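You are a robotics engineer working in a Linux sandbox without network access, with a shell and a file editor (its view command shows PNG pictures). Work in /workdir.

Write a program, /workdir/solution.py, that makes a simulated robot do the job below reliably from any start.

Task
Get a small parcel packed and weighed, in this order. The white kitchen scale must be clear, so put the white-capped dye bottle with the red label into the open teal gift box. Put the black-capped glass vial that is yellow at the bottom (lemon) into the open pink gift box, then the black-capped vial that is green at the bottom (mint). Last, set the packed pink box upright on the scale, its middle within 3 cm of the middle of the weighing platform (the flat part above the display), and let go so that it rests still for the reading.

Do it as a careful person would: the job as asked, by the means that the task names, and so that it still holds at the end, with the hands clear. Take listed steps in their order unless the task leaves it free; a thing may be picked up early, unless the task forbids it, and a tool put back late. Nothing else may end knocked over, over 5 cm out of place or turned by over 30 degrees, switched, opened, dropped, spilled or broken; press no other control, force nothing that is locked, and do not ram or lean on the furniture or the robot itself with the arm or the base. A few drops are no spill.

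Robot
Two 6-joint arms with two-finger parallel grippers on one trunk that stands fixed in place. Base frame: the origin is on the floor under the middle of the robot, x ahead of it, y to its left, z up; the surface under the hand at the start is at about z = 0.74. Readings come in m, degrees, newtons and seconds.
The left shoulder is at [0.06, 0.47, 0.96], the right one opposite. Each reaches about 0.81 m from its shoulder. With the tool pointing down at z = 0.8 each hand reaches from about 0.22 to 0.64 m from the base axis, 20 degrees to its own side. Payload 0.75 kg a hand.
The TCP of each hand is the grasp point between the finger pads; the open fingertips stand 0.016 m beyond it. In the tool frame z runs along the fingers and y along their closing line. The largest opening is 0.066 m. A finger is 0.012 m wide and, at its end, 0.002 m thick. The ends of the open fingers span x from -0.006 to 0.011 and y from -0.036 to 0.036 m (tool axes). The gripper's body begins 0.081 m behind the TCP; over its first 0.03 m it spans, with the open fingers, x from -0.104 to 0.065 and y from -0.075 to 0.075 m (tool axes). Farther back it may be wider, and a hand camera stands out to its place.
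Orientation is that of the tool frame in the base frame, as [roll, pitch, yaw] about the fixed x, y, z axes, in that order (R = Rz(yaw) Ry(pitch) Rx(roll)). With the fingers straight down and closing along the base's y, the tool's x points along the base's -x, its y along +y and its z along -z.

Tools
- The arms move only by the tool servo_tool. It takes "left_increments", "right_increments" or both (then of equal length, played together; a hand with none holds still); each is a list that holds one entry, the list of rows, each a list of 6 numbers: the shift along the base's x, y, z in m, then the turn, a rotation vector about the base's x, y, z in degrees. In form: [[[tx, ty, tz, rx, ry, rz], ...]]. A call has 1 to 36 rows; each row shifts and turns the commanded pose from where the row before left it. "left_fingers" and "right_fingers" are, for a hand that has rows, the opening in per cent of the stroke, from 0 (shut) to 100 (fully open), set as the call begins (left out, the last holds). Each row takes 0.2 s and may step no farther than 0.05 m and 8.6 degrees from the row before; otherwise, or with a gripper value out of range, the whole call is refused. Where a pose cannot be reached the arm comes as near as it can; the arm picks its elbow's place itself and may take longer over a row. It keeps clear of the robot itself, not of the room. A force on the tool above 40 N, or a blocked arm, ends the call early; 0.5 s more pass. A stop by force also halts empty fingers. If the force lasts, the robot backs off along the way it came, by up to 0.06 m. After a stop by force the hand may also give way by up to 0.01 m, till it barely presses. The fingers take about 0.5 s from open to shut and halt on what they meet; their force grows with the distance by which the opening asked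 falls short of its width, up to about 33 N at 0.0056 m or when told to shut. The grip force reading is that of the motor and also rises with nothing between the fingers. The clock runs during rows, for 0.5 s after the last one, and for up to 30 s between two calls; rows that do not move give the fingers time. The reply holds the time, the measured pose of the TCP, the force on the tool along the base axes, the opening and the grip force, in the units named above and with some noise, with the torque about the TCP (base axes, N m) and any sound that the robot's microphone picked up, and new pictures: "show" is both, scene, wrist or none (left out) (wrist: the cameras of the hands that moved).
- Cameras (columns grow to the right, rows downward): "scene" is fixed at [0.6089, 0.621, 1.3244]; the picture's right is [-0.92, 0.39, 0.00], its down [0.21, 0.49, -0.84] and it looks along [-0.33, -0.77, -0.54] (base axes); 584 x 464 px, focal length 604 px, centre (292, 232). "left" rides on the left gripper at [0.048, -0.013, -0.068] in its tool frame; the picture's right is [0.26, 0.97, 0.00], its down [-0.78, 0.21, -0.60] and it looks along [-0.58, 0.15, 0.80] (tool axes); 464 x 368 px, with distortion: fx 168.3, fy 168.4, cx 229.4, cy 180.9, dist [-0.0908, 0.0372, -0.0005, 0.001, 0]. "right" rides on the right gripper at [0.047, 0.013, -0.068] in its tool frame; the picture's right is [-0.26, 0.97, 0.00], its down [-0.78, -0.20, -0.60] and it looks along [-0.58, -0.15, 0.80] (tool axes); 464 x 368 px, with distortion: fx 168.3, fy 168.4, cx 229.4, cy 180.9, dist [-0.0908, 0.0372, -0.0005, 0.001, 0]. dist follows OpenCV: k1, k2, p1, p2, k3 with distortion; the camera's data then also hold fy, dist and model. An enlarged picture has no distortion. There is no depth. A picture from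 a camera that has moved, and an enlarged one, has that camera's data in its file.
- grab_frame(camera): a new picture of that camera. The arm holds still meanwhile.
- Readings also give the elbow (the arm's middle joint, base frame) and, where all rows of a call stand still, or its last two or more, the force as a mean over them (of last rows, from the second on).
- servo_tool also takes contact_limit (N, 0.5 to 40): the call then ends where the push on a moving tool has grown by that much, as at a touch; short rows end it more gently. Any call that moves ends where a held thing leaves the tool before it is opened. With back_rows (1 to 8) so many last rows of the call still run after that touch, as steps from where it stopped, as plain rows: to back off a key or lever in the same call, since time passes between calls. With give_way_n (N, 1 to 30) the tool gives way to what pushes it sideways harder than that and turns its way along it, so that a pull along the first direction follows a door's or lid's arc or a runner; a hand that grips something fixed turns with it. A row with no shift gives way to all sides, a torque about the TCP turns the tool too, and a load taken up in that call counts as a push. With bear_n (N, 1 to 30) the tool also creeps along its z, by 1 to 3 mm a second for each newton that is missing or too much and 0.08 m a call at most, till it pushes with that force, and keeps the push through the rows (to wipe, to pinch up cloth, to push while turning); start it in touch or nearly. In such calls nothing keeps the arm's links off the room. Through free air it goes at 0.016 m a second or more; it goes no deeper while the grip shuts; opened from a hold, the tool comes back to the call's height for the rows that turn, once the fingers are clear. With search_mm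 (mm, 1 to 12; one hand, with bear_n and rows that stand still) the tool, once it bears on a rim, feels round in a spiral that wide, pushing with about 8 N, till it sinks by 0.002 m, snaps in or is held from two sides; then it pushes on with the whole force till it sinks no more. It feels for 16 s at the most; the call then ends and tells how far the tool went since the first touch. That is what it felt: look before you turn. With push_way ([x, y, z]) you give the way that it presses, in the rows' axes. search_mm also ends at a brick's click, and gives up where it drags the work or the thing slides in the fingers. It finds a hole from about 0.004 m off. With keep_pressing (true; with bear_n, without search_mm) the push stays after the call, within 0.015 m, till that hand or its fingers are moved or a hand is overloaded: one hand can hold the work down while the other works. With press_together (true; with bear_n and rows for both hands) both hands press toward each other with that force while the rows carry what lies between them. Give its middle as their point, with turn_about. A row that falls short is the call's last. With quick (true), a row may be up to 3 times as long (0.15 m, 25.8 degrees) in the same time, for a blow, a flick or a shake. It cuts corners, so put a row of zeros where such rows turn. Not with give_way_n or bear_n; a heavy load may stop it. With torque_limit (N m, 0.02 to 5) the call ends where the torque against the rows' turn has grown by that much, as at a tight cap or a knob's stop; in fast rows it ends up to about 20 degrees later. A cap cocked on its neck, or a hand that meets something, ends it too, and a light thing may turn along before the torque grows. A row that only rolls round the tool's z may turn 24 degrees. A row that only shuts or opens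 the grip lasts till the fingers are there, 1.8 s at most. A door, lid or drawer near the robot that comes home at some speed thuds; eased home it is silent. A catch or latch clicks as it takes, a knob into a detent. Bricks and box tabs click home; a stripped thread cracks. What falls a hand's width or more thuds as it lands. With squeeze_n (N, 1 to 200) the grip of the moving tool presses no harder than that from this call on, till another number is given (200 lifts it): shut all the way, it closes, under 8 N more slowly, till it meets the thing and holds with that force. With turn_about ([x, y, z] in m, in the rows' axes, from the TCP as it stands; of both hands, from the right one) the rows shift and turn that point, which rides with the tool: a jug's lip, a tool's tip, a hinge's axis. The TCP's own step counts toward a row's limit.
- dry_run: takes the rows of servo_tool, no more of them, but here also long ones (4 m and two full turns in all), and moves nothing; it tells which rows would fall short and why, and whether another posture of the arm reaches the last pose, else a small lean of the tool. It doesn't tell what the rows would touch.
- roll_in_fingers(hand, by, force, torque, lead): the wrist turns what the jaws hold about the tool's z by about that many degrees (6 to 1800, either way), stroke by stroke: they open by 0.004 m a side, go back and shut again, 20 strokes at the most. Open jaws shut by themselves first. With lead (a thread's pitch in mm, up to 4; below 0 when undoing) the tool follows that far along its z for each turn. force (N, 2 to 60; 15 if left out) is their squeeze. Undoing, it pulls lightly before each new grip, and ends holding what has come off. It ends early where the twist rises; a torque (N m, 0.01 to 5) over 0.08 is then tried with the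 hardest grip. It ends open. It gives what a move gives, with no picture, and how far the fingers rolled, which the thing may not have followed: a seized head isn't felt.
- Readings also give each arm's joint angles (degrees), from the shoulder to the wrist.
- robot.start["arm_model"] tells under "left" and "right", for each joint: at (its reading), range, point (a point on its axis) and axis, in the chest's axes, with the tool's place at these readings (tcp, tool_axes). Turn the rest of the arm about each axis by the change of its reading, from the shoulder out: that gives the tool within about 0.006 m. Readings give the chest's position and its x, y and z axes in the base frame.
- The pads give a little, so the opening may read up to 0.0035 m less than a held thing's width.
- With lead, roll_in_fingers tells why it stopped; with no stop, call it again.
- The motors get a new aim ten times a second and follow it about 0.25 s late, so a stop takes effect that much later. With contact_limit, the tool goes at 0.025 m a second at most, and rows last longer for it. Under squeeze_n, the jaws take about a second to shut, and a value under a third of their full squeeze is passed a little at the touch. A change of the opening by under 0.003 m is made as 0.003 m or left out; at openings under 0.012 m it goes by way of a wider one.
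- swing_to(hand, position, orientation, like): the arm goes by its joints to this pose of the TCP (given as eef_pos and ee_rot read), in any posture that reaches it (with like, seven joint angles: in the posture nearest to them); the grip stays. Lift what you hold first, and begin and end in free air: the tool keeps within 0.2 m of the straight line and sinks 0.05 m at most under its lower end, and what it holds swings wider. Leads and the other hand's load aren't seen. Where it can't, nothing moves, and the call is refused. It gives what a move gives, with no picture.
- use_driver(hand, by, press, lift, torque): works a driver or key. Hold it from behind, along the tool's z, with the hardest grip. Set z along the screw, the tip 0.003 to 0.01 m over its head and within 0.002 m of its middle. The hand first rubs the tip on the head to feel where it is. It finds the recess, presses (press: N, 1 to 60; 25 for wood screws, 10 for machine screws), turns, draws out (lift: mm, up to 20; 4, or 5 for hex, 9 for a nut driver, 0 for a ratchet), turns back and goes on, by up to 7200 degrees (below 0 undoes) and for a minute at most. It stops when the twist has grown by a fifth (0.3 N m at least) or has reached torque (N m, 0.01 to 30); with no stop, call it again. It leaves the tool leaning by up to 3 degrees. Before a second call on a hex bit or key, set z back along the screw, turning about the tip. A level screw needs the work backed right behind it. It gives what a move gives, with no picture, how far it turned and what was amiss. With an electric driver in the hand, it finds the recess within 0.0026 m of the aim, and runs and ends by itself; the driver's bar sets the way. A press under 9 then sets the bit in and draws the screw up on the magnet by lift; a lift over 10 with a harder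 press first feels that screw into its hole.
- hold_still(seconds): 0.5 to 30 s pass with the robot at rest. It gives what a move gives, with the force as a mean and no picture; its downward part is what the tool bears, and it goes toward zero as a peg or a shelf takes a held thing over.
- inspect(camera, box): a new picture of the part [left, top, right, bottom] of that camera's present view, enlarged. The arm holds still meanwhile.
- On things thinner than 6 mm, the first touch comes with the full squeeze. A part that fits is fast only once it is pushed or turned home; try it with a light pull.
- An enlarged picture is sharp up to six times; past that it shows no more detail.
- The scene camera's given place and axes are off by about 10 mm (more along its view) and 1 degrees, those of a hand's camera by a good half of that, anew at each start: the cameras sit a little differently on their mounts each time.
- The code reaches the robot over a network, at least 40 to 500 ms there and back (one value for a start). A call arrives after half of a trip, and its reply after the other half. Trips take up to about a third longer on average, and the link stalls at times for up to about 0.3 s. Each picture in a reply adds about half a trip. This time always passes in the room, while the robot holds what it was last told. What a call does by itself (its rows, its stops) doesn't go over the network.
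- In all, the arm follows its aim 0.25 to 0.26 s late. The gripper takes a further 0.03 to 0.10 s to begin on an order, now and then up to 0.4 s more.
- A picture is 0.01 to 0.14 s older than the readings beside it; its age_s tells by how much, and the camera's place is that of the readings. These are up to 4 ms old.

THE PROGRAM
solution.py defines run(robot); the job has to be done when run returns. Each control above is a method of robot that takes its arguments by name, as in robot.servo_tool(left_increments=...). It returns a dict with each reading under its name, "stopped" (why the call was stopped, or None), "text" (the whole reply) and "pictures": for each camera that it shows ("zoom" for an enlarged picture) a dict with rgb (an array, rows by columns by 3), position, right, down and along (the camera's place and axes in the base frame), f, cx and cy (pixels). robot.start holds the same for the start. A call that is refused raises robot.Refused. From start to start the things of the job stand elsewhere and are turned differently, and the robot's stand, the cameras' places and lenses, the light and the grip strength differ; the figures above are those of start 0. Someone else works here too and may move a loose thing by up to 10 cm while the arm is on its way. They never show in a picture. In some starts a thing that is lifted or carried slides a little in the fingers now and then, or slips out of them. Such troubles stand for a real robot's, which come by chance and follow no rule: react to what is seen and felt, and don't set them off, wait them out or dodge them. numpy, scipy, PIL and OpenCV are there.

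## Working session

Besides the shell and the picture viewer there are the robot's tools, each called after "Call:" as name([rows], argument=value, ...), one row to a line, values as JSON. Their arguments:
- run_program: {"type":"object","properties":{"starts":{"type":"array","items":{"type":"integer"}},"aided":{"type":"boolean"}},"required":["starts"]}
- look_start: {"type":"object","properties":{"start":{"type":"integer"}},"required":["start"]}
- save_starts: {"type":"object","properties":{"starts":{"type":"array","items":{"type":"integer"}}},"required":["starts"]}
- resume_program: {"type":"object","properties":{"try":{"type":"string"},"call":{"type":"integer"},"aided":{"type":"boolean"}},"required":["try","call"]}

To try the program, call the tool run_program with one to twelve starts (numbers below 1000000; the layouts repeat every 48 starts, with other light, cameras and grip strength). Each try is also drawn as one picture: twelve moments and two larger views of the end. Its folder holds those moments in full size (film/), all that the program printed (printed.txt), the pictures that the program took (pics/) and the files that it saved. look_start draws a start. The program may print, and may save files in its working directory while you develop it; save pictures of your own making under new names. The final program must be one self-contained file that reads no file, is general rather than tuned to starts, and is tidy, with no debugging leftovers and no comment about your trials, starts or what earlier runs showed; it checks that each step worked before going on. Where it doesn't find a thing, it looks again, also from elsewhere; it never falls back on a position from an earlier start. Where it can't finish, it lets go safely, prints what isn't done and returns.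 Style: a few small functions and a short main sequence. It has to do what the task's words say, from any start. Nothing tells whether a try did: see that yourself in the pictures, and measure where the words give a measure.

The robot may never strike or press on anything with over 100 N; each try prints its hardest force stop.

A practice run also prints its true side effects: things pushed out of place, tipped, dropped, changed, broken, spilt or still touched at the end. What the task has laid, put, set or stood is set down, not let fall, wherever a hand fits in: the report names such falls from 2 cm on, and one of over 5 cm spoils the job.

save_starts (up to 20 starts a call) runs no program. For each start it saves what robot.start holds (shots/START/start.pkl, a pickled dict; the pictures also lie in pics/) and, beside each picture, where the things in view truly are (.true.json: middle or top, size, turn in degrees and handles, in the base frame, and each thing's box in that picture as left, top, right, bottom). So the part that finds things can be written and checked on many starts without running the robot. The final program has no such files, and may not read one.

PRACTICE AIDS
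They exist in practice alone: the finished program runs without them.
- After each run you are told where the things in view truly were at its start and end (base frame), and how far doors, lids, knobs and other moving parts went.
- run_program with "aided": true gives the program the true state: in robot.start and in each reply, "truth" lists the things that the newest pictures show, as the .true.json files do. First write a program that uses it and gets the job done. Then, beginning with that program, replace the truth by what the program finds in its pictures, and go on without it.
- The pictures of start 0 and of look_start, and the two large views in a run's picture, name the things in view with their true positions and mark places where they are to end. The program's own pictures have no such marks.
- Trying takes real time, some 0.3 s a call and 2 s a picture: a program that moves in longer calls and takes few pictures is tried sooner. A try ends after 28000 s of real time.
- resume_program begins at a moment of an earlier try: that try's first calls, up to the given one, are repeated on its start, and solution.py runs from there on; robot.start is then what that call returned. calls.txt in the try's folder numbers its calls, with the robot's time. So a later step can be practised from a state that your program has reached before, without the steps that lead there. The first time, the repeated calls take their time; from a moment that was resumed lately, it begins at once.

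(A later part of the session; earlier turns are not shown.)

Call:
run_program(starts=[170,171,172,173,174,175,176,177,178,179,180,181])

```text
start 170: the program ran to its end; ended at 168 s after 142 calls; force stops 0; side effects: none; picture: runs/033_start170/film.png
truly, at the start (base frame, m): red dye bottle middle [0.358, 0.15, 0.792], turned -90.0 degrees; gift box middle [0.57, 0.243, 0.788], turned -60.0 degrees; lemon scent vial middle [0.48, 0.02, 0.768], turned -90.0 degrees; gift box middle [0.355, -0.115, 0.788], turned -158.0 degrees; mint scent vial middle [0.42, -0.23, 0.768], turned -90.0 degrees; kitchen scale pan top [0.358, 0.15, 0.758], turned -90.0 degrees; red dye lid middle [0.358, 0.15, 0.833], turned to -0.0 degrees (shut 0.0, open 165.0); bottle cap middle [0.358, 0.15, 0.823], turned -90.0 degrees; vial cap middle [0.42, -0.23, 0.793], turned -90.0 degrees; kitchen scale middle [0.34, 0.15, 0.749], turned -90.0 degrees; vial cap middle [0.48, 0.02, 0.793], turned -90.0 degrees; kitchen scale tare button middle [0.254, 0.095, 0.759], slid to -0.0 (shut 0.0, open 0.002); spare cup middle [0.53, -0.26, 0.763], turned -90.0 degrees; stir stick middle [0.59, -0.14, 0.741], turned 70.0 degrees; spare cup middle [0.515, -0.36, 0.763], turned -90.0 degrees
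truly, at the end (base frame, m): red dye bottle middle [0.557, 0.259, 0.778], turned -101.0 degrees; gift box middle [0.57, 0.243, 0.788], turned -60.0 degrees; lemon scent vial middle [0.341, 0.148, 0.79], turned -94.0 degrees; gift box middle [0.355, 0.145, 0.806], turned 174.0 degrees; mint scent vial middle [0.38, 0.144, 0.79], turned -122.0 degrees; kitchen scale pan top [0.358, 0.15, 0.758], turned -90.0 degrees; vial cap middle [0.341, 0.148, 0.815], turned -94.0 degrees; vial cap middle [0.38, 0.144, 0.815], turned -122.0 degrees; kitchen scale middle [0.34, 0.15, 0.749], turned -90.0 degrees; kitchen scale tare button middle [0.254, 0.095, 0.759], slid to -0.0 (shut 0.0, open 0.002); measuring jug middle [0.515, -0.525, 0.812], turned -90.0 degrees; spare cup middle [0.515, -0.36, 0.763], turned -90.0 degrees; red dye lid middle [0.556, 0.259, 0.819], turned to -0.0 degrees (shut 0.0, open 165.0); bottle cap middle [0.557, 0.259, 0.809], turned -101.0 degrees; spare cup middle [0.53, -0.26, 0.763], turned -90.0 degrees
truly, parts that move: red dye lid turns from 0 (shut) to 165 (open) degrees: -0 at the start, -0 to -0 on the way, -0 at the end; kitchen scale tare button slides from 0 (shut) to 2 (open) mm: -0 at the start, -0 to -0 on the way, -0 at the end; mould lid turns from 0 (shut) to 172 (open) degrees: -0 at the start, -0 to -0 on the way, -0 at the end
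The parcel is packed and stands on the scale.

start 171: the program ran to its end; ended at 198 s after 137 calls; force stops 0; side effects: none; picture: runs/033_start171/film.png
truly, at the start (base frame, m): red dye bottle middle [0.358, 0.15, 0.792], turned -90.0 degrees; gift box middle [0.556, 0.189, 0.788], turned -33.0 degrees; lemon scent vial middle [0.48, 0.02, 0.768], turned -90.0 degrees; gift box middle [0.315, -0.049, 0.788], turned 101.0 degrees; mint scent vial middle [0.42, -0.23, 0.768], turned -90.0 degrees; kitchen scale pan top [0.358, 0.15, 0.758], turned -90.0 degrees; red dye lid middle [0.358, 0.15, 0.833], turned to -0.0 degrees (shut 0.0, open 165.0); bottle cap middle [0.358, 0.15, 0.823], turned -90.0 degrees; vial cap middle [0.42, -0.23, 0.793], turned -90.0 degrees; kitchen scale middle [0.34, 0.15, 0.749], turned -90.0 degrees; kitchen scale tare button middle [0.254, 0.095, 0.759], slid to -0.0 (shut 0.0, open 0.002); vial cap middle [0.48, 0.02, 0.793], turned -90.0 degrees; spare cup middle [0.53, -0.26, 0.763], turned -90.0 degrees; stir stick middle [0.59, -0.14, 0.741], turned 70.0 degrees
truly, at the end (base frame, m): red dye bottle middle [0.542, 0.197, 0.778], turned -81.0 degrees; gift box middle [0.556, 0.189, 0.788], turned -33.0 degrees; lemon scent vial middle [0.37, 0.164, 0.79], turned -130.0 degrees; gift box middle [0.357, 0.152, 0.806], turned 93.0 degrees; mint scent vial middle [0.357, 0.129, 0.79], turned -30.0 degrees; kitchen scale pan top [0.358, 0.15, 0.758], turned -90.0 degrees; vial cap middle [0.37, 0.164, 0.815], turned -130.0 degrees; vial cap middle [0.357, 0.129, 0.815], turned -30.0 degrees; kitchen scale middle [0.34, 0.15, 0.749], turned -90.0 degrees; kitchen scale tare button middle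 [0.254, 0.095, 0.759], slid to -0.0 (shut 0.0, open 0.002); measuring jug middle [0.515, -0.525, 0.812], turned -90.0 degrees; spare cup middle [0.515, -0.36, 0.763], turned -90.0 degrees; red dye lid middle [0.542, 0.197, 0.819], turned to -0.0 degrees (shut 0.0, open 165.0); spare cup middle [0.53, -0.26, 0.763], turned -90.0 degrees; bottle cap middle [0.542, 0.197, 0.809], turned -81.0 degrees
truly, parts that move: red dye lid turns from 0 (shut) to 165 (open) degrees: -0 at the start, -0 to 0.2 on the way, -0 at the end; kitchen scale tare button slides from 0 (shut) to 2 (open) mm: -0 at the start, -0 to -0 on the way, -0 at the end; mould lid turns from 0 (shut) to 172 (open) degrees: -0 at the start, -0 to -0 on the way, -0 at the end
The parcel is packed and stands on the scale.

start 172: the program ran to its end; ended at 206 s after 137 calls; force stops 0; side effects: none; picture: runs/033_start172/film.png
truly, at the start (base frame, m): red dye bottle middle [0.408, 0.15, 0.792], turned -90.0 degrees; gift box middle [0.608, 0.2, 0.788], turned 104.0 degrees; lemon scent vial middle [0.53, 0.02, 0.768], turned -90.0 degrees; gift box middle [0.323, -0.129, 0.788], turned -74.0 degrees; mint scent vial middle [0.47, -0.23, 0.768], turned -90.0 degrees; kitchen scale pan top [0.408, 0.15, 0.758], turned -90.0 degrees; red dye lid middle [0.408, 0.15, 0.833], turned to -0.0 degrees (shut 0.0, open 165.0); bottle cap middle [0.408, 0.15, 0.823], turned -90.0 degrees; kitchen scale tare button middle [0.304, 0.095, 0.759], slid to -0.0 (shut 0.0, open 0.002); kitchen scale middle [0.39, 0.15, 0.749], turned -90.0 degrees; vial cap middle [0.47, -0.23, 0.793], turned -90.0 degrees; vial cap middle [0.53, 0.02, 0.793], turned -90.0 degrees; spare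 cup middle [0.58, -0.26, 0.763], turned -90.0 degrees; spare cup middle [0.565, -0.36, 0.763], turned -90.0 degrees; stir stick middle [0.64, -0.14, 0.741], turned 70.0 degrees
truly, at the end (base frame, m): red dye bottle middle [0.621, 0.191, 0.778], turned -100.0 degrees; gift box middle [0.608, 0.2, 0.788], turned 104.0 degrees; lemon scent vial middle [0.407, 0.134, 0.79], turned -72.0 degrees; gift box middle [0.414, 0.143, 0.806], turned -5.0 degrees; mint scent vial middle [0.417, 0.172, 0.79], turned -30.0 degrees; kitchen scale pan top [0.408, 0.15, 0.758], turned -90.0 degrees; vial cap middle [0.417, 0.172, 0.815], turned -30.0 degrees; vial cap middle [0.407, 0.134, 0.815], turned -72.0 degrees; kitchen scale middle [0.39, 0.15, 0.749], turned -90.0 degrees; kitchen scale tare button middle [0.304, 0.095, 0.759], slid to -0.0 (shut 0.0, open 0.002); measuring jug middle [0.565, -0.525, 0.812], turned -90.0 degrees; spare cup middle [0.565, -0.36, 0.763], turned -90.0 degrees
truly, parts that move: red dye lid turns from 0 (shut) to 165 (open) degrees: -0 at the start, -0 to 0.1 on the way, -0 at the end; kitchen scale tare button slides from 0 (shut) to 2 (open) mm: -0 at the start, -0 to -0 on the way, -0 at the end; mould lid turns from 0 (shut) to 172 (open) degrees: -0 at the start, -0 to -0 on the way, -0 at the end
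The parcel is packed and stands on the scale.

start 173: the program ran to its end; ended at 179 s after 135 calls; force stops 0; side effects: none; picture: runs/033_start173/film.png
truly, at the start (base frame, m): red dye bottle middle [0.358, 0.15, 0.792], turned -90.0 degrees; gift box middle [0.563, 0.156, 0.788], turned -161.0 degrees; lemon scent vial middle [0.48, 0.02, 0.768], turned -90.0 degrees; gift box middle [0.278, -0.095, 0.788], turned 91.0 degrees; mint scent vial middle [0.42, -0.23, 0.768], turned -90.0 degrees; kitchen scale pan top [0.358, 0.15, 0.758], turned -90.0 degrees; red dye lid middle [0.358, 0.15, 0.833], turned to -0.0 degrees (shut 0.0, open 165.0); bottle cap middle [0.358, 0.15, 0.823], turned -90.0 degrees; kitchen scale middle [0.34, 0.15, 0.749], turned -90.0 degrees; kitchen scale tare button middle [0.254, 0.095, 0.759], slid to -0.0 (shut 0.0, open 0.002); vial cap middle [0.48, 0.02, 0.793], turned -90.0 degrees; vial cap middle [0.42, -0.23, 0.793], turned -90.0 degrees; spare cup middle [0.53, -0.26, 0.763], turned -90.0 degrees; stir stick middle [0.59, -0.14, 0.741], turned 70.0 degrees; spare cup middle [0.515, -0.36, 0.763], turned -90.0 degrees
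truly, at the end (base frame, m): red dye bottle middle [0.558, 0.169, 0.778], turned -130.0 degrees; gift box middle [0.563, 0.156, 0.788], turned -161.0 degrees; lemon scent vial middle [0.374, 0.168, 0.79], turned -128.0 degrees; gift box middle [0.372, 0.158, 0.806], turned 91.0 degrees; mint scent vial middle [0.37, 0.127, 0.79], turned -39.0 degrees; vial cap middle [0.374, 0.168, 0.815], turned -128.0 degrees; vial cap middle [0.37, 0.127, 0.815], turned -39.0 degrees; kitchen scale middle [0.34, 0.15, 0.749], turned -90.0 degrees; kitchen scale tare button middle [0.254, 0.095, 0.759], slid to -0.0 (shut 0.0, open 0.002); measuring jug middle [0.515, -0.525, 0.812], turned -90.0 degrees; spare cup middle [0.515, -0.36, 0.763], turned -90.0 degrees; spare cup middle [0.53, -0.26, 0.763], turned -90.0 degrees
truly, parts that move: red dye lid turns from 0 (shut) to 165 (open) degrees: -0 at the start, -0 to -0 on the way, -0 at the end; kitchen scale tare button slides from 0 (shut) to 2 (open) mm: -0 at the start, -0 to -0 on the way, -0 at the end; mould lid turns from 0 (shut) to 172 (open) degrees: -0 at the start, -0 to -0 on the way, -0 at the end
The parcel is packed and stands on the scale.

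start 174: the program ran to its end; ended at 246 s after 162 calls; force stops 0; side effects: none; picture: runs/033_start174/film.png
truly, at the start (base frame, m): red dye bottle middle [0.358, 0.15, 0.792], turned -90.0 degrees; gift box middle [0.556, 0.206, 0.788], turned -62.0 degrees; lemon scent vial middle [0.48, 0.02, 0.768], turned -90.0 degrees; gift box middle [0.34, -0.081, 0.788], turned 53.0 degrees; mint scent vial middle [0.42, -0.23, 0.768], turned -90.0 degrees; kitchen scale pan top [0.358, 0.15, 0.758], turned -90.0 degrees; red dye lid middle [0.358, 0.15, 0.833], turned to -0.0 degrees (shut 0.0, open 165.0); bottle cap middle [0.358, 0.15, 0.823], turned -90.0 degrees; vial cap middle [0.42, -0.23, 0.793], turned -90.0 degrees; kitchen scale middle [0.34, 0.15, 0.749], turned -90.0 degrees; kitchen scale tare button middle [0.254, 0.095, 0.759], slid to -0.0 (shut 0.0, open 0.002); vial cap middle [0.48, 0.02, 0.793], turned -90.0 degrees; spare cup middle [0.53, -0.26, 0.763], turned -90.0 degrees; stir stick middle [0.59, -0.14, 0.741], turned 70.0 degrees; spare cup middle [0.515, -0.36, 0.763], turned -90.0 degrees
truly, at the end (base frame, m): red dye bottle middle [0.548, 0.224, 0.778], turned -117.0 degrees; gift box middle [0.556, 0.206, 0.788], turned -62.0 degrees; lemon scent vial middle [0.359, 0.153, 0.79], turned -39.0 degrees; gift box middle [0.363, 0.154, 0.806], turned 86.0 degrees; mint scent vial middle [0.401, 0.188, 0.772], turned -52.0 degrees; kitchen scale pan top [0.358, 0.15, 0.758], turned -90.0 degrees; vial cap middle [0.359, 0.153, 0.815], turned -39.0 degrees; vial cap middle [0.381, 0.173, 0.772], turned -52.0 degrees; kitchen scale middle [0.34, 0.15, 0.749], turned -90.0 degrees; kitchen scale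 tare button middle [0.254, 0.095, 0.759], slid to -0.0 (shut 0.0, open 0.002); measuring jug middle [0.515, -0.525, 0.812], turned -90.0 degrees; spare cup middle [0.515, -0.36, 0.763], turned -90.0 degrees; red dye lid middle [0.548, 0.225, 0.819], turned to 0.0 degrees (shut 0.0, open 165.0); bottle cap middle [0.548, 0.224, 0.809], turned -117.0 degrees; spare cup middle [0.53, -0.26, 0.763], turned -90.0 degrees
truly, parts that move: red dye lid turns from 0 (shut) to 165 (open) degrees: -0 at the start, -0 to 0.4 on the way, 0 at the end; kitchen scale tare button slides from 0 (shut) to 2 (open) mm: -0 at the start, -0 to -0 on the way, -0 at the end; mould lid turns from 0 (shut) to 172 (open) degrees: -0 at the start, -0 to -0 on the way, -0 at the end
Trying again: the mint vial has slipped out
The parcel is packed and stands on the scale.

start 175: the program ran to its end; ended at 175 s after 135 calls; force stops 0; side effects: none; picture: runs/033_start175/film.png
truly, at the start (base frame, m): red dye bottle middle [0.358, 0.2, 0.792], turned -90.0 degrees; gift box middle [0.588, 0.191, 0.788], turned -94.0 degrees; lemon scent vial middle [0.48, 0.07, 0.768], turned -90.0 degrees; gift box middle [0.321, -0.061, 0.788], turned -10.0 degrees; mint scent vial middle [0.42, -0.18, 0.768], turned -90.0 degrees; kitchen scale pan top [0.358, 0.2, 0.758], turned -90.0 degrees; vial cap middle [0.42, -0.18, 0.793], turned -90.0 degrees; red dye lid middle [0.358, 0.2, 0.833], turned to -0.0 degrees (shut 0.0, open 165.0); bottle cap middle [0.358, 0.2, 0.823], turned -90.0 degrees; vial cap middle [0.48, 0.07, 0.793], turned -90.0 degrees; spare cup middle [0.53, -0.21, 0.763], turned -90.0 degrees; kitchen scale tare button middle [0.254, 0.145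, 0.759], slid to -0.0 (shut 0.0, open 0.002); stir stick middle [0.59, -0.09, 0.741], turned 70.0 degrees; kitchen scale middle [0.34, 0.2, 0.749], turned -90.0 degrees; spare cup middle [0.515, -0.31, 0.763], turned -90.0 degrees
truly, at the end (base frame, m): red dye bottle middle [0.573, 0.192, 0.778], turned -31.0 degrees; gift box middle [0.588, 0.191, 0.788], turned -94.0 degrees; lemon scent vial middle [0.36, 0.211, 0.79], turned -120.0 degrees; gift box middle [0.359, 0.206, 0.806], turned 11.0 degrees; mint scent vial middle [0.365, 0.175, 0.79], turned -39.0 degrees; kitchen scale pan top [0.358, 0.2, 0.758], turned -90.0 degrees; vial cap middle [0.36, 0.211, 0.815], turned -120.0 degrees; vial cap middle [0.365, 0.175, 0.815], turned -39.0 degrees; kitchen scale middle [0.34, 0.2, 0.749], turned -90.0 degrees; kitchen scale tare button middle [0.254, 0.145, 0.759], slid to -0.0 (shut 0.0, open 0.002); measuring jug middle [0.515, -0.475, 0.812], turned -90.0 degrees; spare cup middle [0.515, -0.31, 0.763], turned -90.0 degrees
truly, parts that move: red dye lid turns from 0 (shut) to 165 (open) degrees: -0 at the start, -0 to -0 on the way, -0 at the end; kitchen scale tare button slides from 0 (shut) to 2 (open) mm: -0 at the start, -0 to -0 on the way, -0 at the end; mould lid turns from 0 (shut) to 172 (open) degrees: -0 at the start, -0 to -0 on the way, -0 at the end
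The parcel is packed and stands on the scale.

start 176: the program ran to its end; ended at 178 s after 146 calls; force stops 0; side effects: none; picture: runs/033_start176/film.png
truly, at the start (base frame, m): red dye bottle middle [0.358, 0.15, 0.792], turned -90.0 degrees; gift box middle [0.555, 0.188, 0.788], turned 70.0 degrees; lemon scent vial middle [0.48, 0.02, 0.768], turned -90.0 degrees; gift box middle [0.314, -0.105, 0.788], turned -60.0 degrees; mint scent vial middle [0.42, -0.23, 0.768], turned -90.0 degrees; kitchen scale pan top [0.358, 0.15, 0.758], turned -90.0 degrees; red dye lid middle [0.358, 0.15, 0.833], turned to -0.0 degrees (shut 0.0, open 165.0); bottle cap middle [0.358, 0.15, 0.823], turned -90.0 degrees; kitchen scale tare button middle [0.254, 0.095, 0.759], slid to -0.0 (shut 0.0, open 0.002); vial cap middle [0.42, -0.23, 0.793], turned -90.0 degrees; kitchen scale middle [0.34, 0.15, 0.749], turned -90.0 degrees; vial cap middle [0.48, 0.02, 0.793], turned -90.0 degrees; spare cup middle [0.53, -0.26, 0.763], turned -90.0 degrees
truly, at the end (base frame, m): red dye bottle middle [0.532, 0.195, 0.778], turned -62.0 degrees; gift box middle [0.555, 0.188, 0.788], turned 70.0 degrees; lemon scent vial middle [0.352, 0.151, 0.79], turned -130.0 degrees; gift box middle [0.36, 0.144, 0.806], turned -91.0 degrees; mint scent vial middle [0.395, 0.14, 0.79], turned -113.0 degrees; kitchen scale pan top [0.358, 0.15, 0.758], turned -90.0 degrees; vial cap middle [0.352, 0.151, 0.815], turned -130.0 degrees; vial cap middle [0.395, 0.14, 0.815], turned -113.0 degrees; kitchen scale middle [0.34, 0.15, 0.749], turned -90.0 degrees; measuring jug middle [0.515, -0.525, 0.812], turned -90.0 degrees; kitchen scale tare button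 middle [0.254, 0.095, 0.759], slid to -0.0 (shut 0.0, open 0.002); spare cup middle [0.515, -0.36, 0.763], turned -90.0 degrees; red dye lid middle [0.532, 0.194, 0.819], turned to -0.0 degrees (shut 0.0, open 165.0); bottle cap middle [0.532, 0.195, 0.809], turned -62.0 degrees; spare cup middle [0.53, -0.26, 0.763], turned -90.0 degrees
truly, parts that move: red dye lid turns from 0 (shut) to 165 (open) degrees: -0 at the start, -0 to 0.1 on the way, -0 at the end; kitchen scale tare button slides from 0 (shut) to 2 (open) mm: -0 at the start, -0 to -0 on the way, -0 at the end; mould lid turns from 0 (shut) to 172 (open) degrees: -0 at the start, -0 to -0 on the way, -0 at the end
The parcel is packed and stands on the scale.

start 177: the program ran to its end; ended at 179 s after 142 calls; force stops 0; side effects: none; picture: runs/033_start177/film.png
truly, at the start (base frame, m): red dye bottle middle [0.358, 0.15, 0.792], turned -90.0 degrees; gift box middle [0.556, 0.169, 0.788], turned -77.0 degrees; lemon scent vial middle [0.48, 0.02, 0.768], turned -90.0 degrees; gift box middle [0.269, -0.122, 0.788], turned -148.0 degrees; mint scent vial middle [0.42, -0.23, 0.768], turned -90.0 degrees; kitchen scale pan top [0.358, 0.15, 0.758], turned -90.0 degrees; red dye lid middle [0.358, 0.15, 0.833], turned to -0.0 degrees (shut 0.0, open 165.0); bottle cap middle [0.358, 0.15, 0.823], turned -90.0 degrees; measuring jug middle [0.515, -0.525, 0.812], turned -90.0 degrees; kitchen scale middle [0.34, 0.15, 0.749], turned -90.0 degrees; kitchen scale tare button middle [0.254, 0.095, 0.759], slid to -0.0 (shut 0.0, open 0.002); spare cup middle [0.515, -0.36, 0.763], turned -90.0 degrees; vial cap middle [0.48, 0.02, 0.793], turned -90.0 degrees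; lamp head middle [0.754, -0.53, 1.025], turned to 0.2 degrees (shut 0.0, open 45.0); vial cap middle [0.42, -0.23, 0.793], turned -90.0 degrees; spare cup middle [0.53, -0.26, 0.763], turned -90.0 degrees
truly, at the end (base frame, m): red dye bottle middle [0.567, 0.159, 0.778], turned -99.0 degrees; gift box middle [0.556, 0.169, 0.788], turned -77.0 degrees; lemon scent vial middle [0.363, 0.153, 0.79], turned -141.0 degrees; gift box middle [0.355, 0.144, 0.806], turned -178.0 degrees; mint scent vial middle [0.33, 0.151, 0.79], turned -120.0 degrees; vial cap middle [0.33, 0.151, 0.815], turned -120.0 degrees; vial cap middle [0.363, 0.153, 0.815], turned -141.0 degrees; kitchen scale middle [0.34, 0.15, 0.749], turned -90.0 degrees; measuring jug middle [0.515, -0.525, 0.812], turned -90.0 degrees; spare cup middle [0.515, -0.36, 0.763], turned -90.0 degrees; spare cup middle [0.53, -0.26, 0.763], turned -90.0 degrees
truly, parts that move: red dye lid turns from 0 (shut) to 165 (open) degrees: -0 at the start, -0 to -0 on the way, -0 at the end; kitchen scale tare button slides from 0 (shut) to 2 (open) mm: -0 at the start, -0 to -0 on the way, -0 at the end; lamp head turns from 0 (shut) to 45 (open) degrees: 0.2 at the start, 0.2 to 0.2 on the way, 0.2 at the end; mould lid turns from 0 (shut) to 172 (open) degrees: -0 at the start, -0 to -0 on the way, -0 at the end
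The parcel is packed and stands on the scale.

start 178: the program ran to its end; ended at 175 s after 141 calls; force stops 0; side effects: none; picture: runs/033_start178/film.png
truly, at the start (base frame, m): red dye bottle middle [0.358, 0.1, 0.792], turned -90.0 degrees; gift box middle [0.576, 0.162, 0.788], turned 133.0 degrees; lemon scent vial middle [0.48, -0.03, 0.768], turned -90.0 degrees; gift box middle [0.287, -0.109, 0.788], turned -104.0 degrees; mint scent vial middle [0.42, -0.28, 0.768], turned -90.0 degrees; kitchen scale pan top [0.358, 0.1, 0.758], turned -90.0 degrees; red dye lid middle [0.358, 0.1, 0.833], turned to -0.0 degrees (shut 0.0, open 165.0); bottle cap middle [0.358, 0.1, 0.823], turned -90.0 degrees; kitchen scale middle [0.34, 0.1, 0.749], turned -90.0 degrees; kitchen scale tare button middle [0.254, 0.045, 0.759], slid to -0.0 (shut 0.0, open 0.002); vial cap middle [0.48, -0.03, 0.793], turned -90.0 degrees; vial cap middle [0.42, -0.28, 0.793], turned -90.0 degrees
truly, at the end (base frame, m): red dye bottle middle [0.558, 0.174, 0.778], turned -80.0 degrees; gift box middle [0.576, 0.162, 0.788], turned 133.0 degrees; lemon scent vial middle [0.357, 0.134, 0.79], turned -41.0 degrees; gift box middle [0.357, 0.101, 0.806], turned -84.0 degrees; mint scent vial middle [0.361, 0.089, 0.79], turned -28.0 degrees; kitchen scale pan top [0.358, 0.1, 0.758], turned -90.0 degrees; vial cap middle [0.357, 0.134, 0.815], turned -41.0 degrees; vial cap middle [0.361, 0.089, 0.815], turned -28.0 degrees; spare cup middle [0.515, -0.41, 0.763], turned -90.0 degrees; kitchen scale middle [0.34, 0.1, 0.749], turned -90.0 degrees; measuring jug middle [0.515, -0.575, 0.812], turned -90.0 degrees; spare cup middle [0.53, -0.31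, 0.763], turned -90.0 degrees; kitchen scale tare button middle [0.254, 0.045, 0.759], slid to -0.0 (shut 0.0, open 0.002)
truly, parts that move: red dye lid turns from 0 (shut) to 165 (open) degrees: -0 at the start, -0 to -0 on the way, -0 at the end; kitchen scale tare button slides from 0 (shut) to 2 (open) mm: -0 at the start, -0 to -0 on the way, -0 at the end; mould lid turns from 0 (shut) to 172 (open) degrees: -0 at the start, -0 to -0 on the way, -0 at the end
The parcel is packed and stands on the scale.

start 179: the program ran to its end; ended at 173 s after 140 calls; force stops 0; side effects: none; picture: runs/033_start179/film.png
truly, at the start (base frame, m): red dye bottle middle [0.308, 0.15, 0.792], turned -90.0 degrees; gift box middle [0.53, 0.147, 0.788], turned 171.0 degrees; lemon scent vial middle [0.43, 0.02, 0.768], turned -90.0 degrees; gift box middle [0.282, -0.099, 0.788], turned 121.0 degrees; mint scent vial middle [0.37, -0.23, 0.768], turned -90.0 degrees; kitchen scale pan top [0.308, 0.15, 0.758], turned -90.0 degrees; red dye lid middle [0.308, 0.15, 0.833], turned to -0.0 degrees (shut 0.0, open 165.0); bottle cap middle [0.308, 0.15, 0.823], turned -90.0 degrees; vial cap middle [0.37, -0.23, 0.793], turned -90.0 degrees; vial cap middle [0.43, 0.02, 0.793], turned -90.0 degrees; kitchen scale tare button middle [0.204, 0.095, 0.759], slid to -0.0 (shut 0.0, open 0.002); kitchen scale middle [0.29, 0.15, 0.749], turned -90.0 degrees; spare cup middle [0.48, -0.26, 0.763], turned -90.0 degrees; stir stick middle [0.54, -0.14, 0.741], turned 70.0 degrees; spare cup middle [0.465, -0.36, 0.763], turned -90.0 degrees
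truly, at the end (base frame, m): red dye bottle middle [0.503, 0.149, 0.778], turned -50.0 degrees; gift box middle [0.53, 0.147, 0.788], turned 171.0 degrees; lemon scent vial middle [0.336, 0.147, 0.79], turned -141.0 degrees; gift box middle [0.302, 0.147, 0.806], turned 90.0 degrees; mint scent vial middle [0.278, 0.145, 0.79], turned -116.0 degrees; kitchen scale pan top [0.308, 0.15, 0.758], turned -90.0 degrees; vial cap middle [0.278, 0.145, 0.815], turned -116.0 degrees; vial cap middle [0.336, 0.147, 0.815], turned -141.0 degrees; measuring jug middle [0.465, -0.525, 0.812], turned -90.0 degrees; kitchen scale middle [0.29, 0.15, 0.749], turned -90.0 degrees; spare cup middle [0.465, -0.36, 0.763], turned -90.0 degrees; spare cup middle [0.48, -0.26, 0.763], turned -90.0 degrees; red dye lid middle [0.503, 0.149, 0.819], turned to -0.0 degrees (shut 0.0, open 165.0); bottle cap middle [0.503, 0.149, 0.809], turned -50.0 degrees
truly, parts that move: red dye lid turns from 0 (shut) to 165 (open) degrees: -0 at the start, -0 to -0 on the way, -0 at the end; kitchen scale tare button slides from 0 (shut) to 2 (open) mm: -0 at the start, -0 to -0 on the way, -0 at the end; mould lid turns from 0 (shut) to 172 (open) degrees: -0 at the start, -0 to -0 on the way, -0 at the end
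The parcel is packed and stands on the scale.

start 180: the program ran to its end; ended at 190 s after 136 calls; force stops 0; side effects: none; picture: runs/033_start180/film.png
truly, at the start (base frame, m): red dye bottle middle [0.358, 0.15, 0.792], turned -90.0 degrees; gift box middle [0.675, 0.143, 0.788], turned -88.0 degrees; lemon scent vial middle [0.48, 0.02, 0.768], turned -90.0 degrees; gift box middle [0.332, -0.017, 0.788], turned -91.0 degrees; mint scent vial middle [0.42, -0.23, 0.768], turned -90.0 degrees; kitchen scale pan top [0.358, 0.15, 0.758], turned -90.0 degrees; red dye lid middle [0.358, 0.15, 0.833], turned to -0.0 degrees (shut 0.0, open 165.0); bottle cap middle [0.358, 0.15, 0.823], turned -90.0 degrees; vial cap middle [0.42, -0.23, 0.793], turned -90.0 degrees; kitchen scale middle [0.34, 0.15, 0.749], turned -90.0 degrees; vial cap middle [0.48, 0.02, 0.793], turned -90.0 degrees; kitchen scale tare button middle [0.254, 0.095, 0.759], slid to -0.0 (shut 0.0, open 0.002); spare cup middle [0.53, -0.26, 0.763], turned -90.0 degrees; stir stick middle [0.59, -0.14, 0.741], turned 70.0 degrees; spare cup middle [0.515, -0.36, 0.763], turned -90.0 degrees
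truly, at the end (base frame, m): red dye bottle middle [0.685, 0.144, 0.778], turned 8.0 degrees; gift box middle [0.674, 0.144, 0.788], turned -89.0 degrees; lemon scent vial middle [0.366, 0.153, 0.79], turned -118.0 degrees; gift box middle [0.357, 0.148, 0.806], turned -90.0 degrees; mint scent vial middle [0.352, 0.117, 0.79], turned -40.0 degrees; kitchen scale pan top [0.358, 0.15, 0.758], turned -90.0 degrees; vial cap middle [0.366, 0.153, 0.815], turned -118.0 degrees; vial cap middle [0.352, 0.117, 0.815], turned -40.0 degrees; kitchen scale middle [0.34, 0.15, 0.749], turned -90.0 degrees; measuring jug middle [0.515, -0.525, 0.812], turned -90.0 degrees; kitchen scale tare button middle [0.254, 0.095, 0.759], slid to -0.0 (shut 0.0, open 0.002); spare cup middle [0.515, -0.36, 0.763], turned -90.0 degrees; spare cup middle [0.53, -0.26, 0.763], turned -90.0 degrees
truly, parts that move: red dye lid turns from 0 (shut) to 165 (open) degrees: -0 at the start, -0 to -0 on the way, -0 at the end; kitchen scale tare button slides from 0 (shut) to 2 (open) mm: -0 at the start, -0 to -0 on the way, -0 at the end; mould lid turns from 0 (shut) to 172 (open) degrees: -0 at the start, -0 to -0 on the way, -0 at the end
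The parcel is packed and stands on the scale.

start 181: the program ran to its end; ended at 170 s after 139 calls; force stops 0; side effects: none; picture: runs/033_start181/film.png
truly, at the start (base frame, m): red dye bottle middle [0.358, 0.15, 0.792], turned -90.0 degrees; gift box middle [0.533, 0.172, 0.788], turned 93.0 degrees; lemon scent vial middle [0.48, 0.02, 0.768], turned -90.0 degrees; gift box middle [0.269, -0.086, 0.788], turned 32.0 degrees; mint scent vial middle [0.42, -0.23, 0.768], turned -90.0 degrees; kitchen scale pan top [0.358, 0.15, 0.758], turned -90.0 degrees; red dye lid middle [0.358, 0.15, 0.833], turned to -0.0 degrees (shut 0.0, open 165.0); bottle cap middle [0.358, 0.15, 0.823], turned -90.0 degrees; measuring jug middle [0.515, -0.525, 0.812], turned -90.0 degrees; kitchen scale middle [0.34, 0.15, 0.749], turned -90.0 degrees; kitchen scale tare button middle [0.254, 0.095, 0.759], slid to -0.0 (shut 0.0, open 0.002); vial cap middle [0.48, 0.02, 0.793], turned -90.0 degrees; spare cup middle [0.515, -0.36, 0.763], turned -90.0 degrees; vial cap middle [0.42, -0.23, 0.793], turned -90.0 degrees; lamp head middle [0.754, -0.53, 1.025], turned to 0.2 degrees (shut 0.0, open 45.0); spare cup middle [0.53, -0.26, 0.763], turned -90.0 degrees
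truly, at the end (base frame, m): red dye bottle middle [0.518, 0.171, 0.778], turned -51.0 degrees; gift box middle [0.533, 0.172, 0.788], turned 93.0 degrees; lemon scent vial middle [0.355, 0.156, 0.79], turned -48.0 degrees; gift box middle [0.361, 0.152, 0.806], turned 83.0 degrees; mint scent vial middle [0.356, 0.125, 0.79], turned -49.0 degrees; kitchen scale pan top [0.358, 0.15, 0.758], turned -90.0 degrees; vial cap middle [0.355, 0.156, 0.815], turned -48.0 degrees; vial cap middle [0.356, 0.125, 0.815], turned -49.0 degrees; kitchen scale middle [0.34, 0.15, 0.749], turned -90.0 degrees; kitchen scale tare button middle [0.254, 0.095, 0.759], slid to -0.0 (shut 0.0, open 0.002); measuring jug middle [0.515, -0.525, 0.812], turned -90.0 degrees; spare cup middle [0.515, -0.36, 0.763], turned -90.0 degrees; red dye lid middle [0.518, 0.17, 0.819], turned to -0.0 degrees (shut 0.0, open 165.0); bottle cap middle [0.518, 0.171, 0.809], turned -51.0 degrees; spare cup middle [0.53, -0.26, 0.763], turned -90.0 degrees
truly, parts that move: red dye lid turns from 0 (shut) to 165 (open) degrees: -0 at the start, -0 to 0.2 on the way, -0 at the end; kitchen scale tare button slides from 0 (shut) to 2 (open) mm: -0 at the start, -0 to -0 on the way, -0 at the end; lamp head turns from 0 (shut) to 45 (open) degrees: 0.2 at the start, 0.2 to 0.2 on the way, 0.2 at the end; mould lid turns from 0 (shut) to 172 (open) degrees: -0 at the start, -0 to -0 on the way, -0 at the end
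The parcel is packed and stands on the scale.
```

```bash
cd /workdir && cmp final.py solution.py && echo same && wc -l solution.py && ls runs | tail -15 && ls runs/033_start174* && cat runs/033_start174*/printed.txt | tail -30
```

```text
same
1200 solution.py
032_start160
032_start161
032_start162
033_start170
033_start171
033_start172
033_start173
033_start174
033_start175
033_start176
033_start177
033_start178
033_start179
033_start180
033_start181
calls.txt
film
film.png
pics
printed.txt
solution.py
Trying again: the mint vial has slipped out
The parcel is packed and stands on the scale.
```

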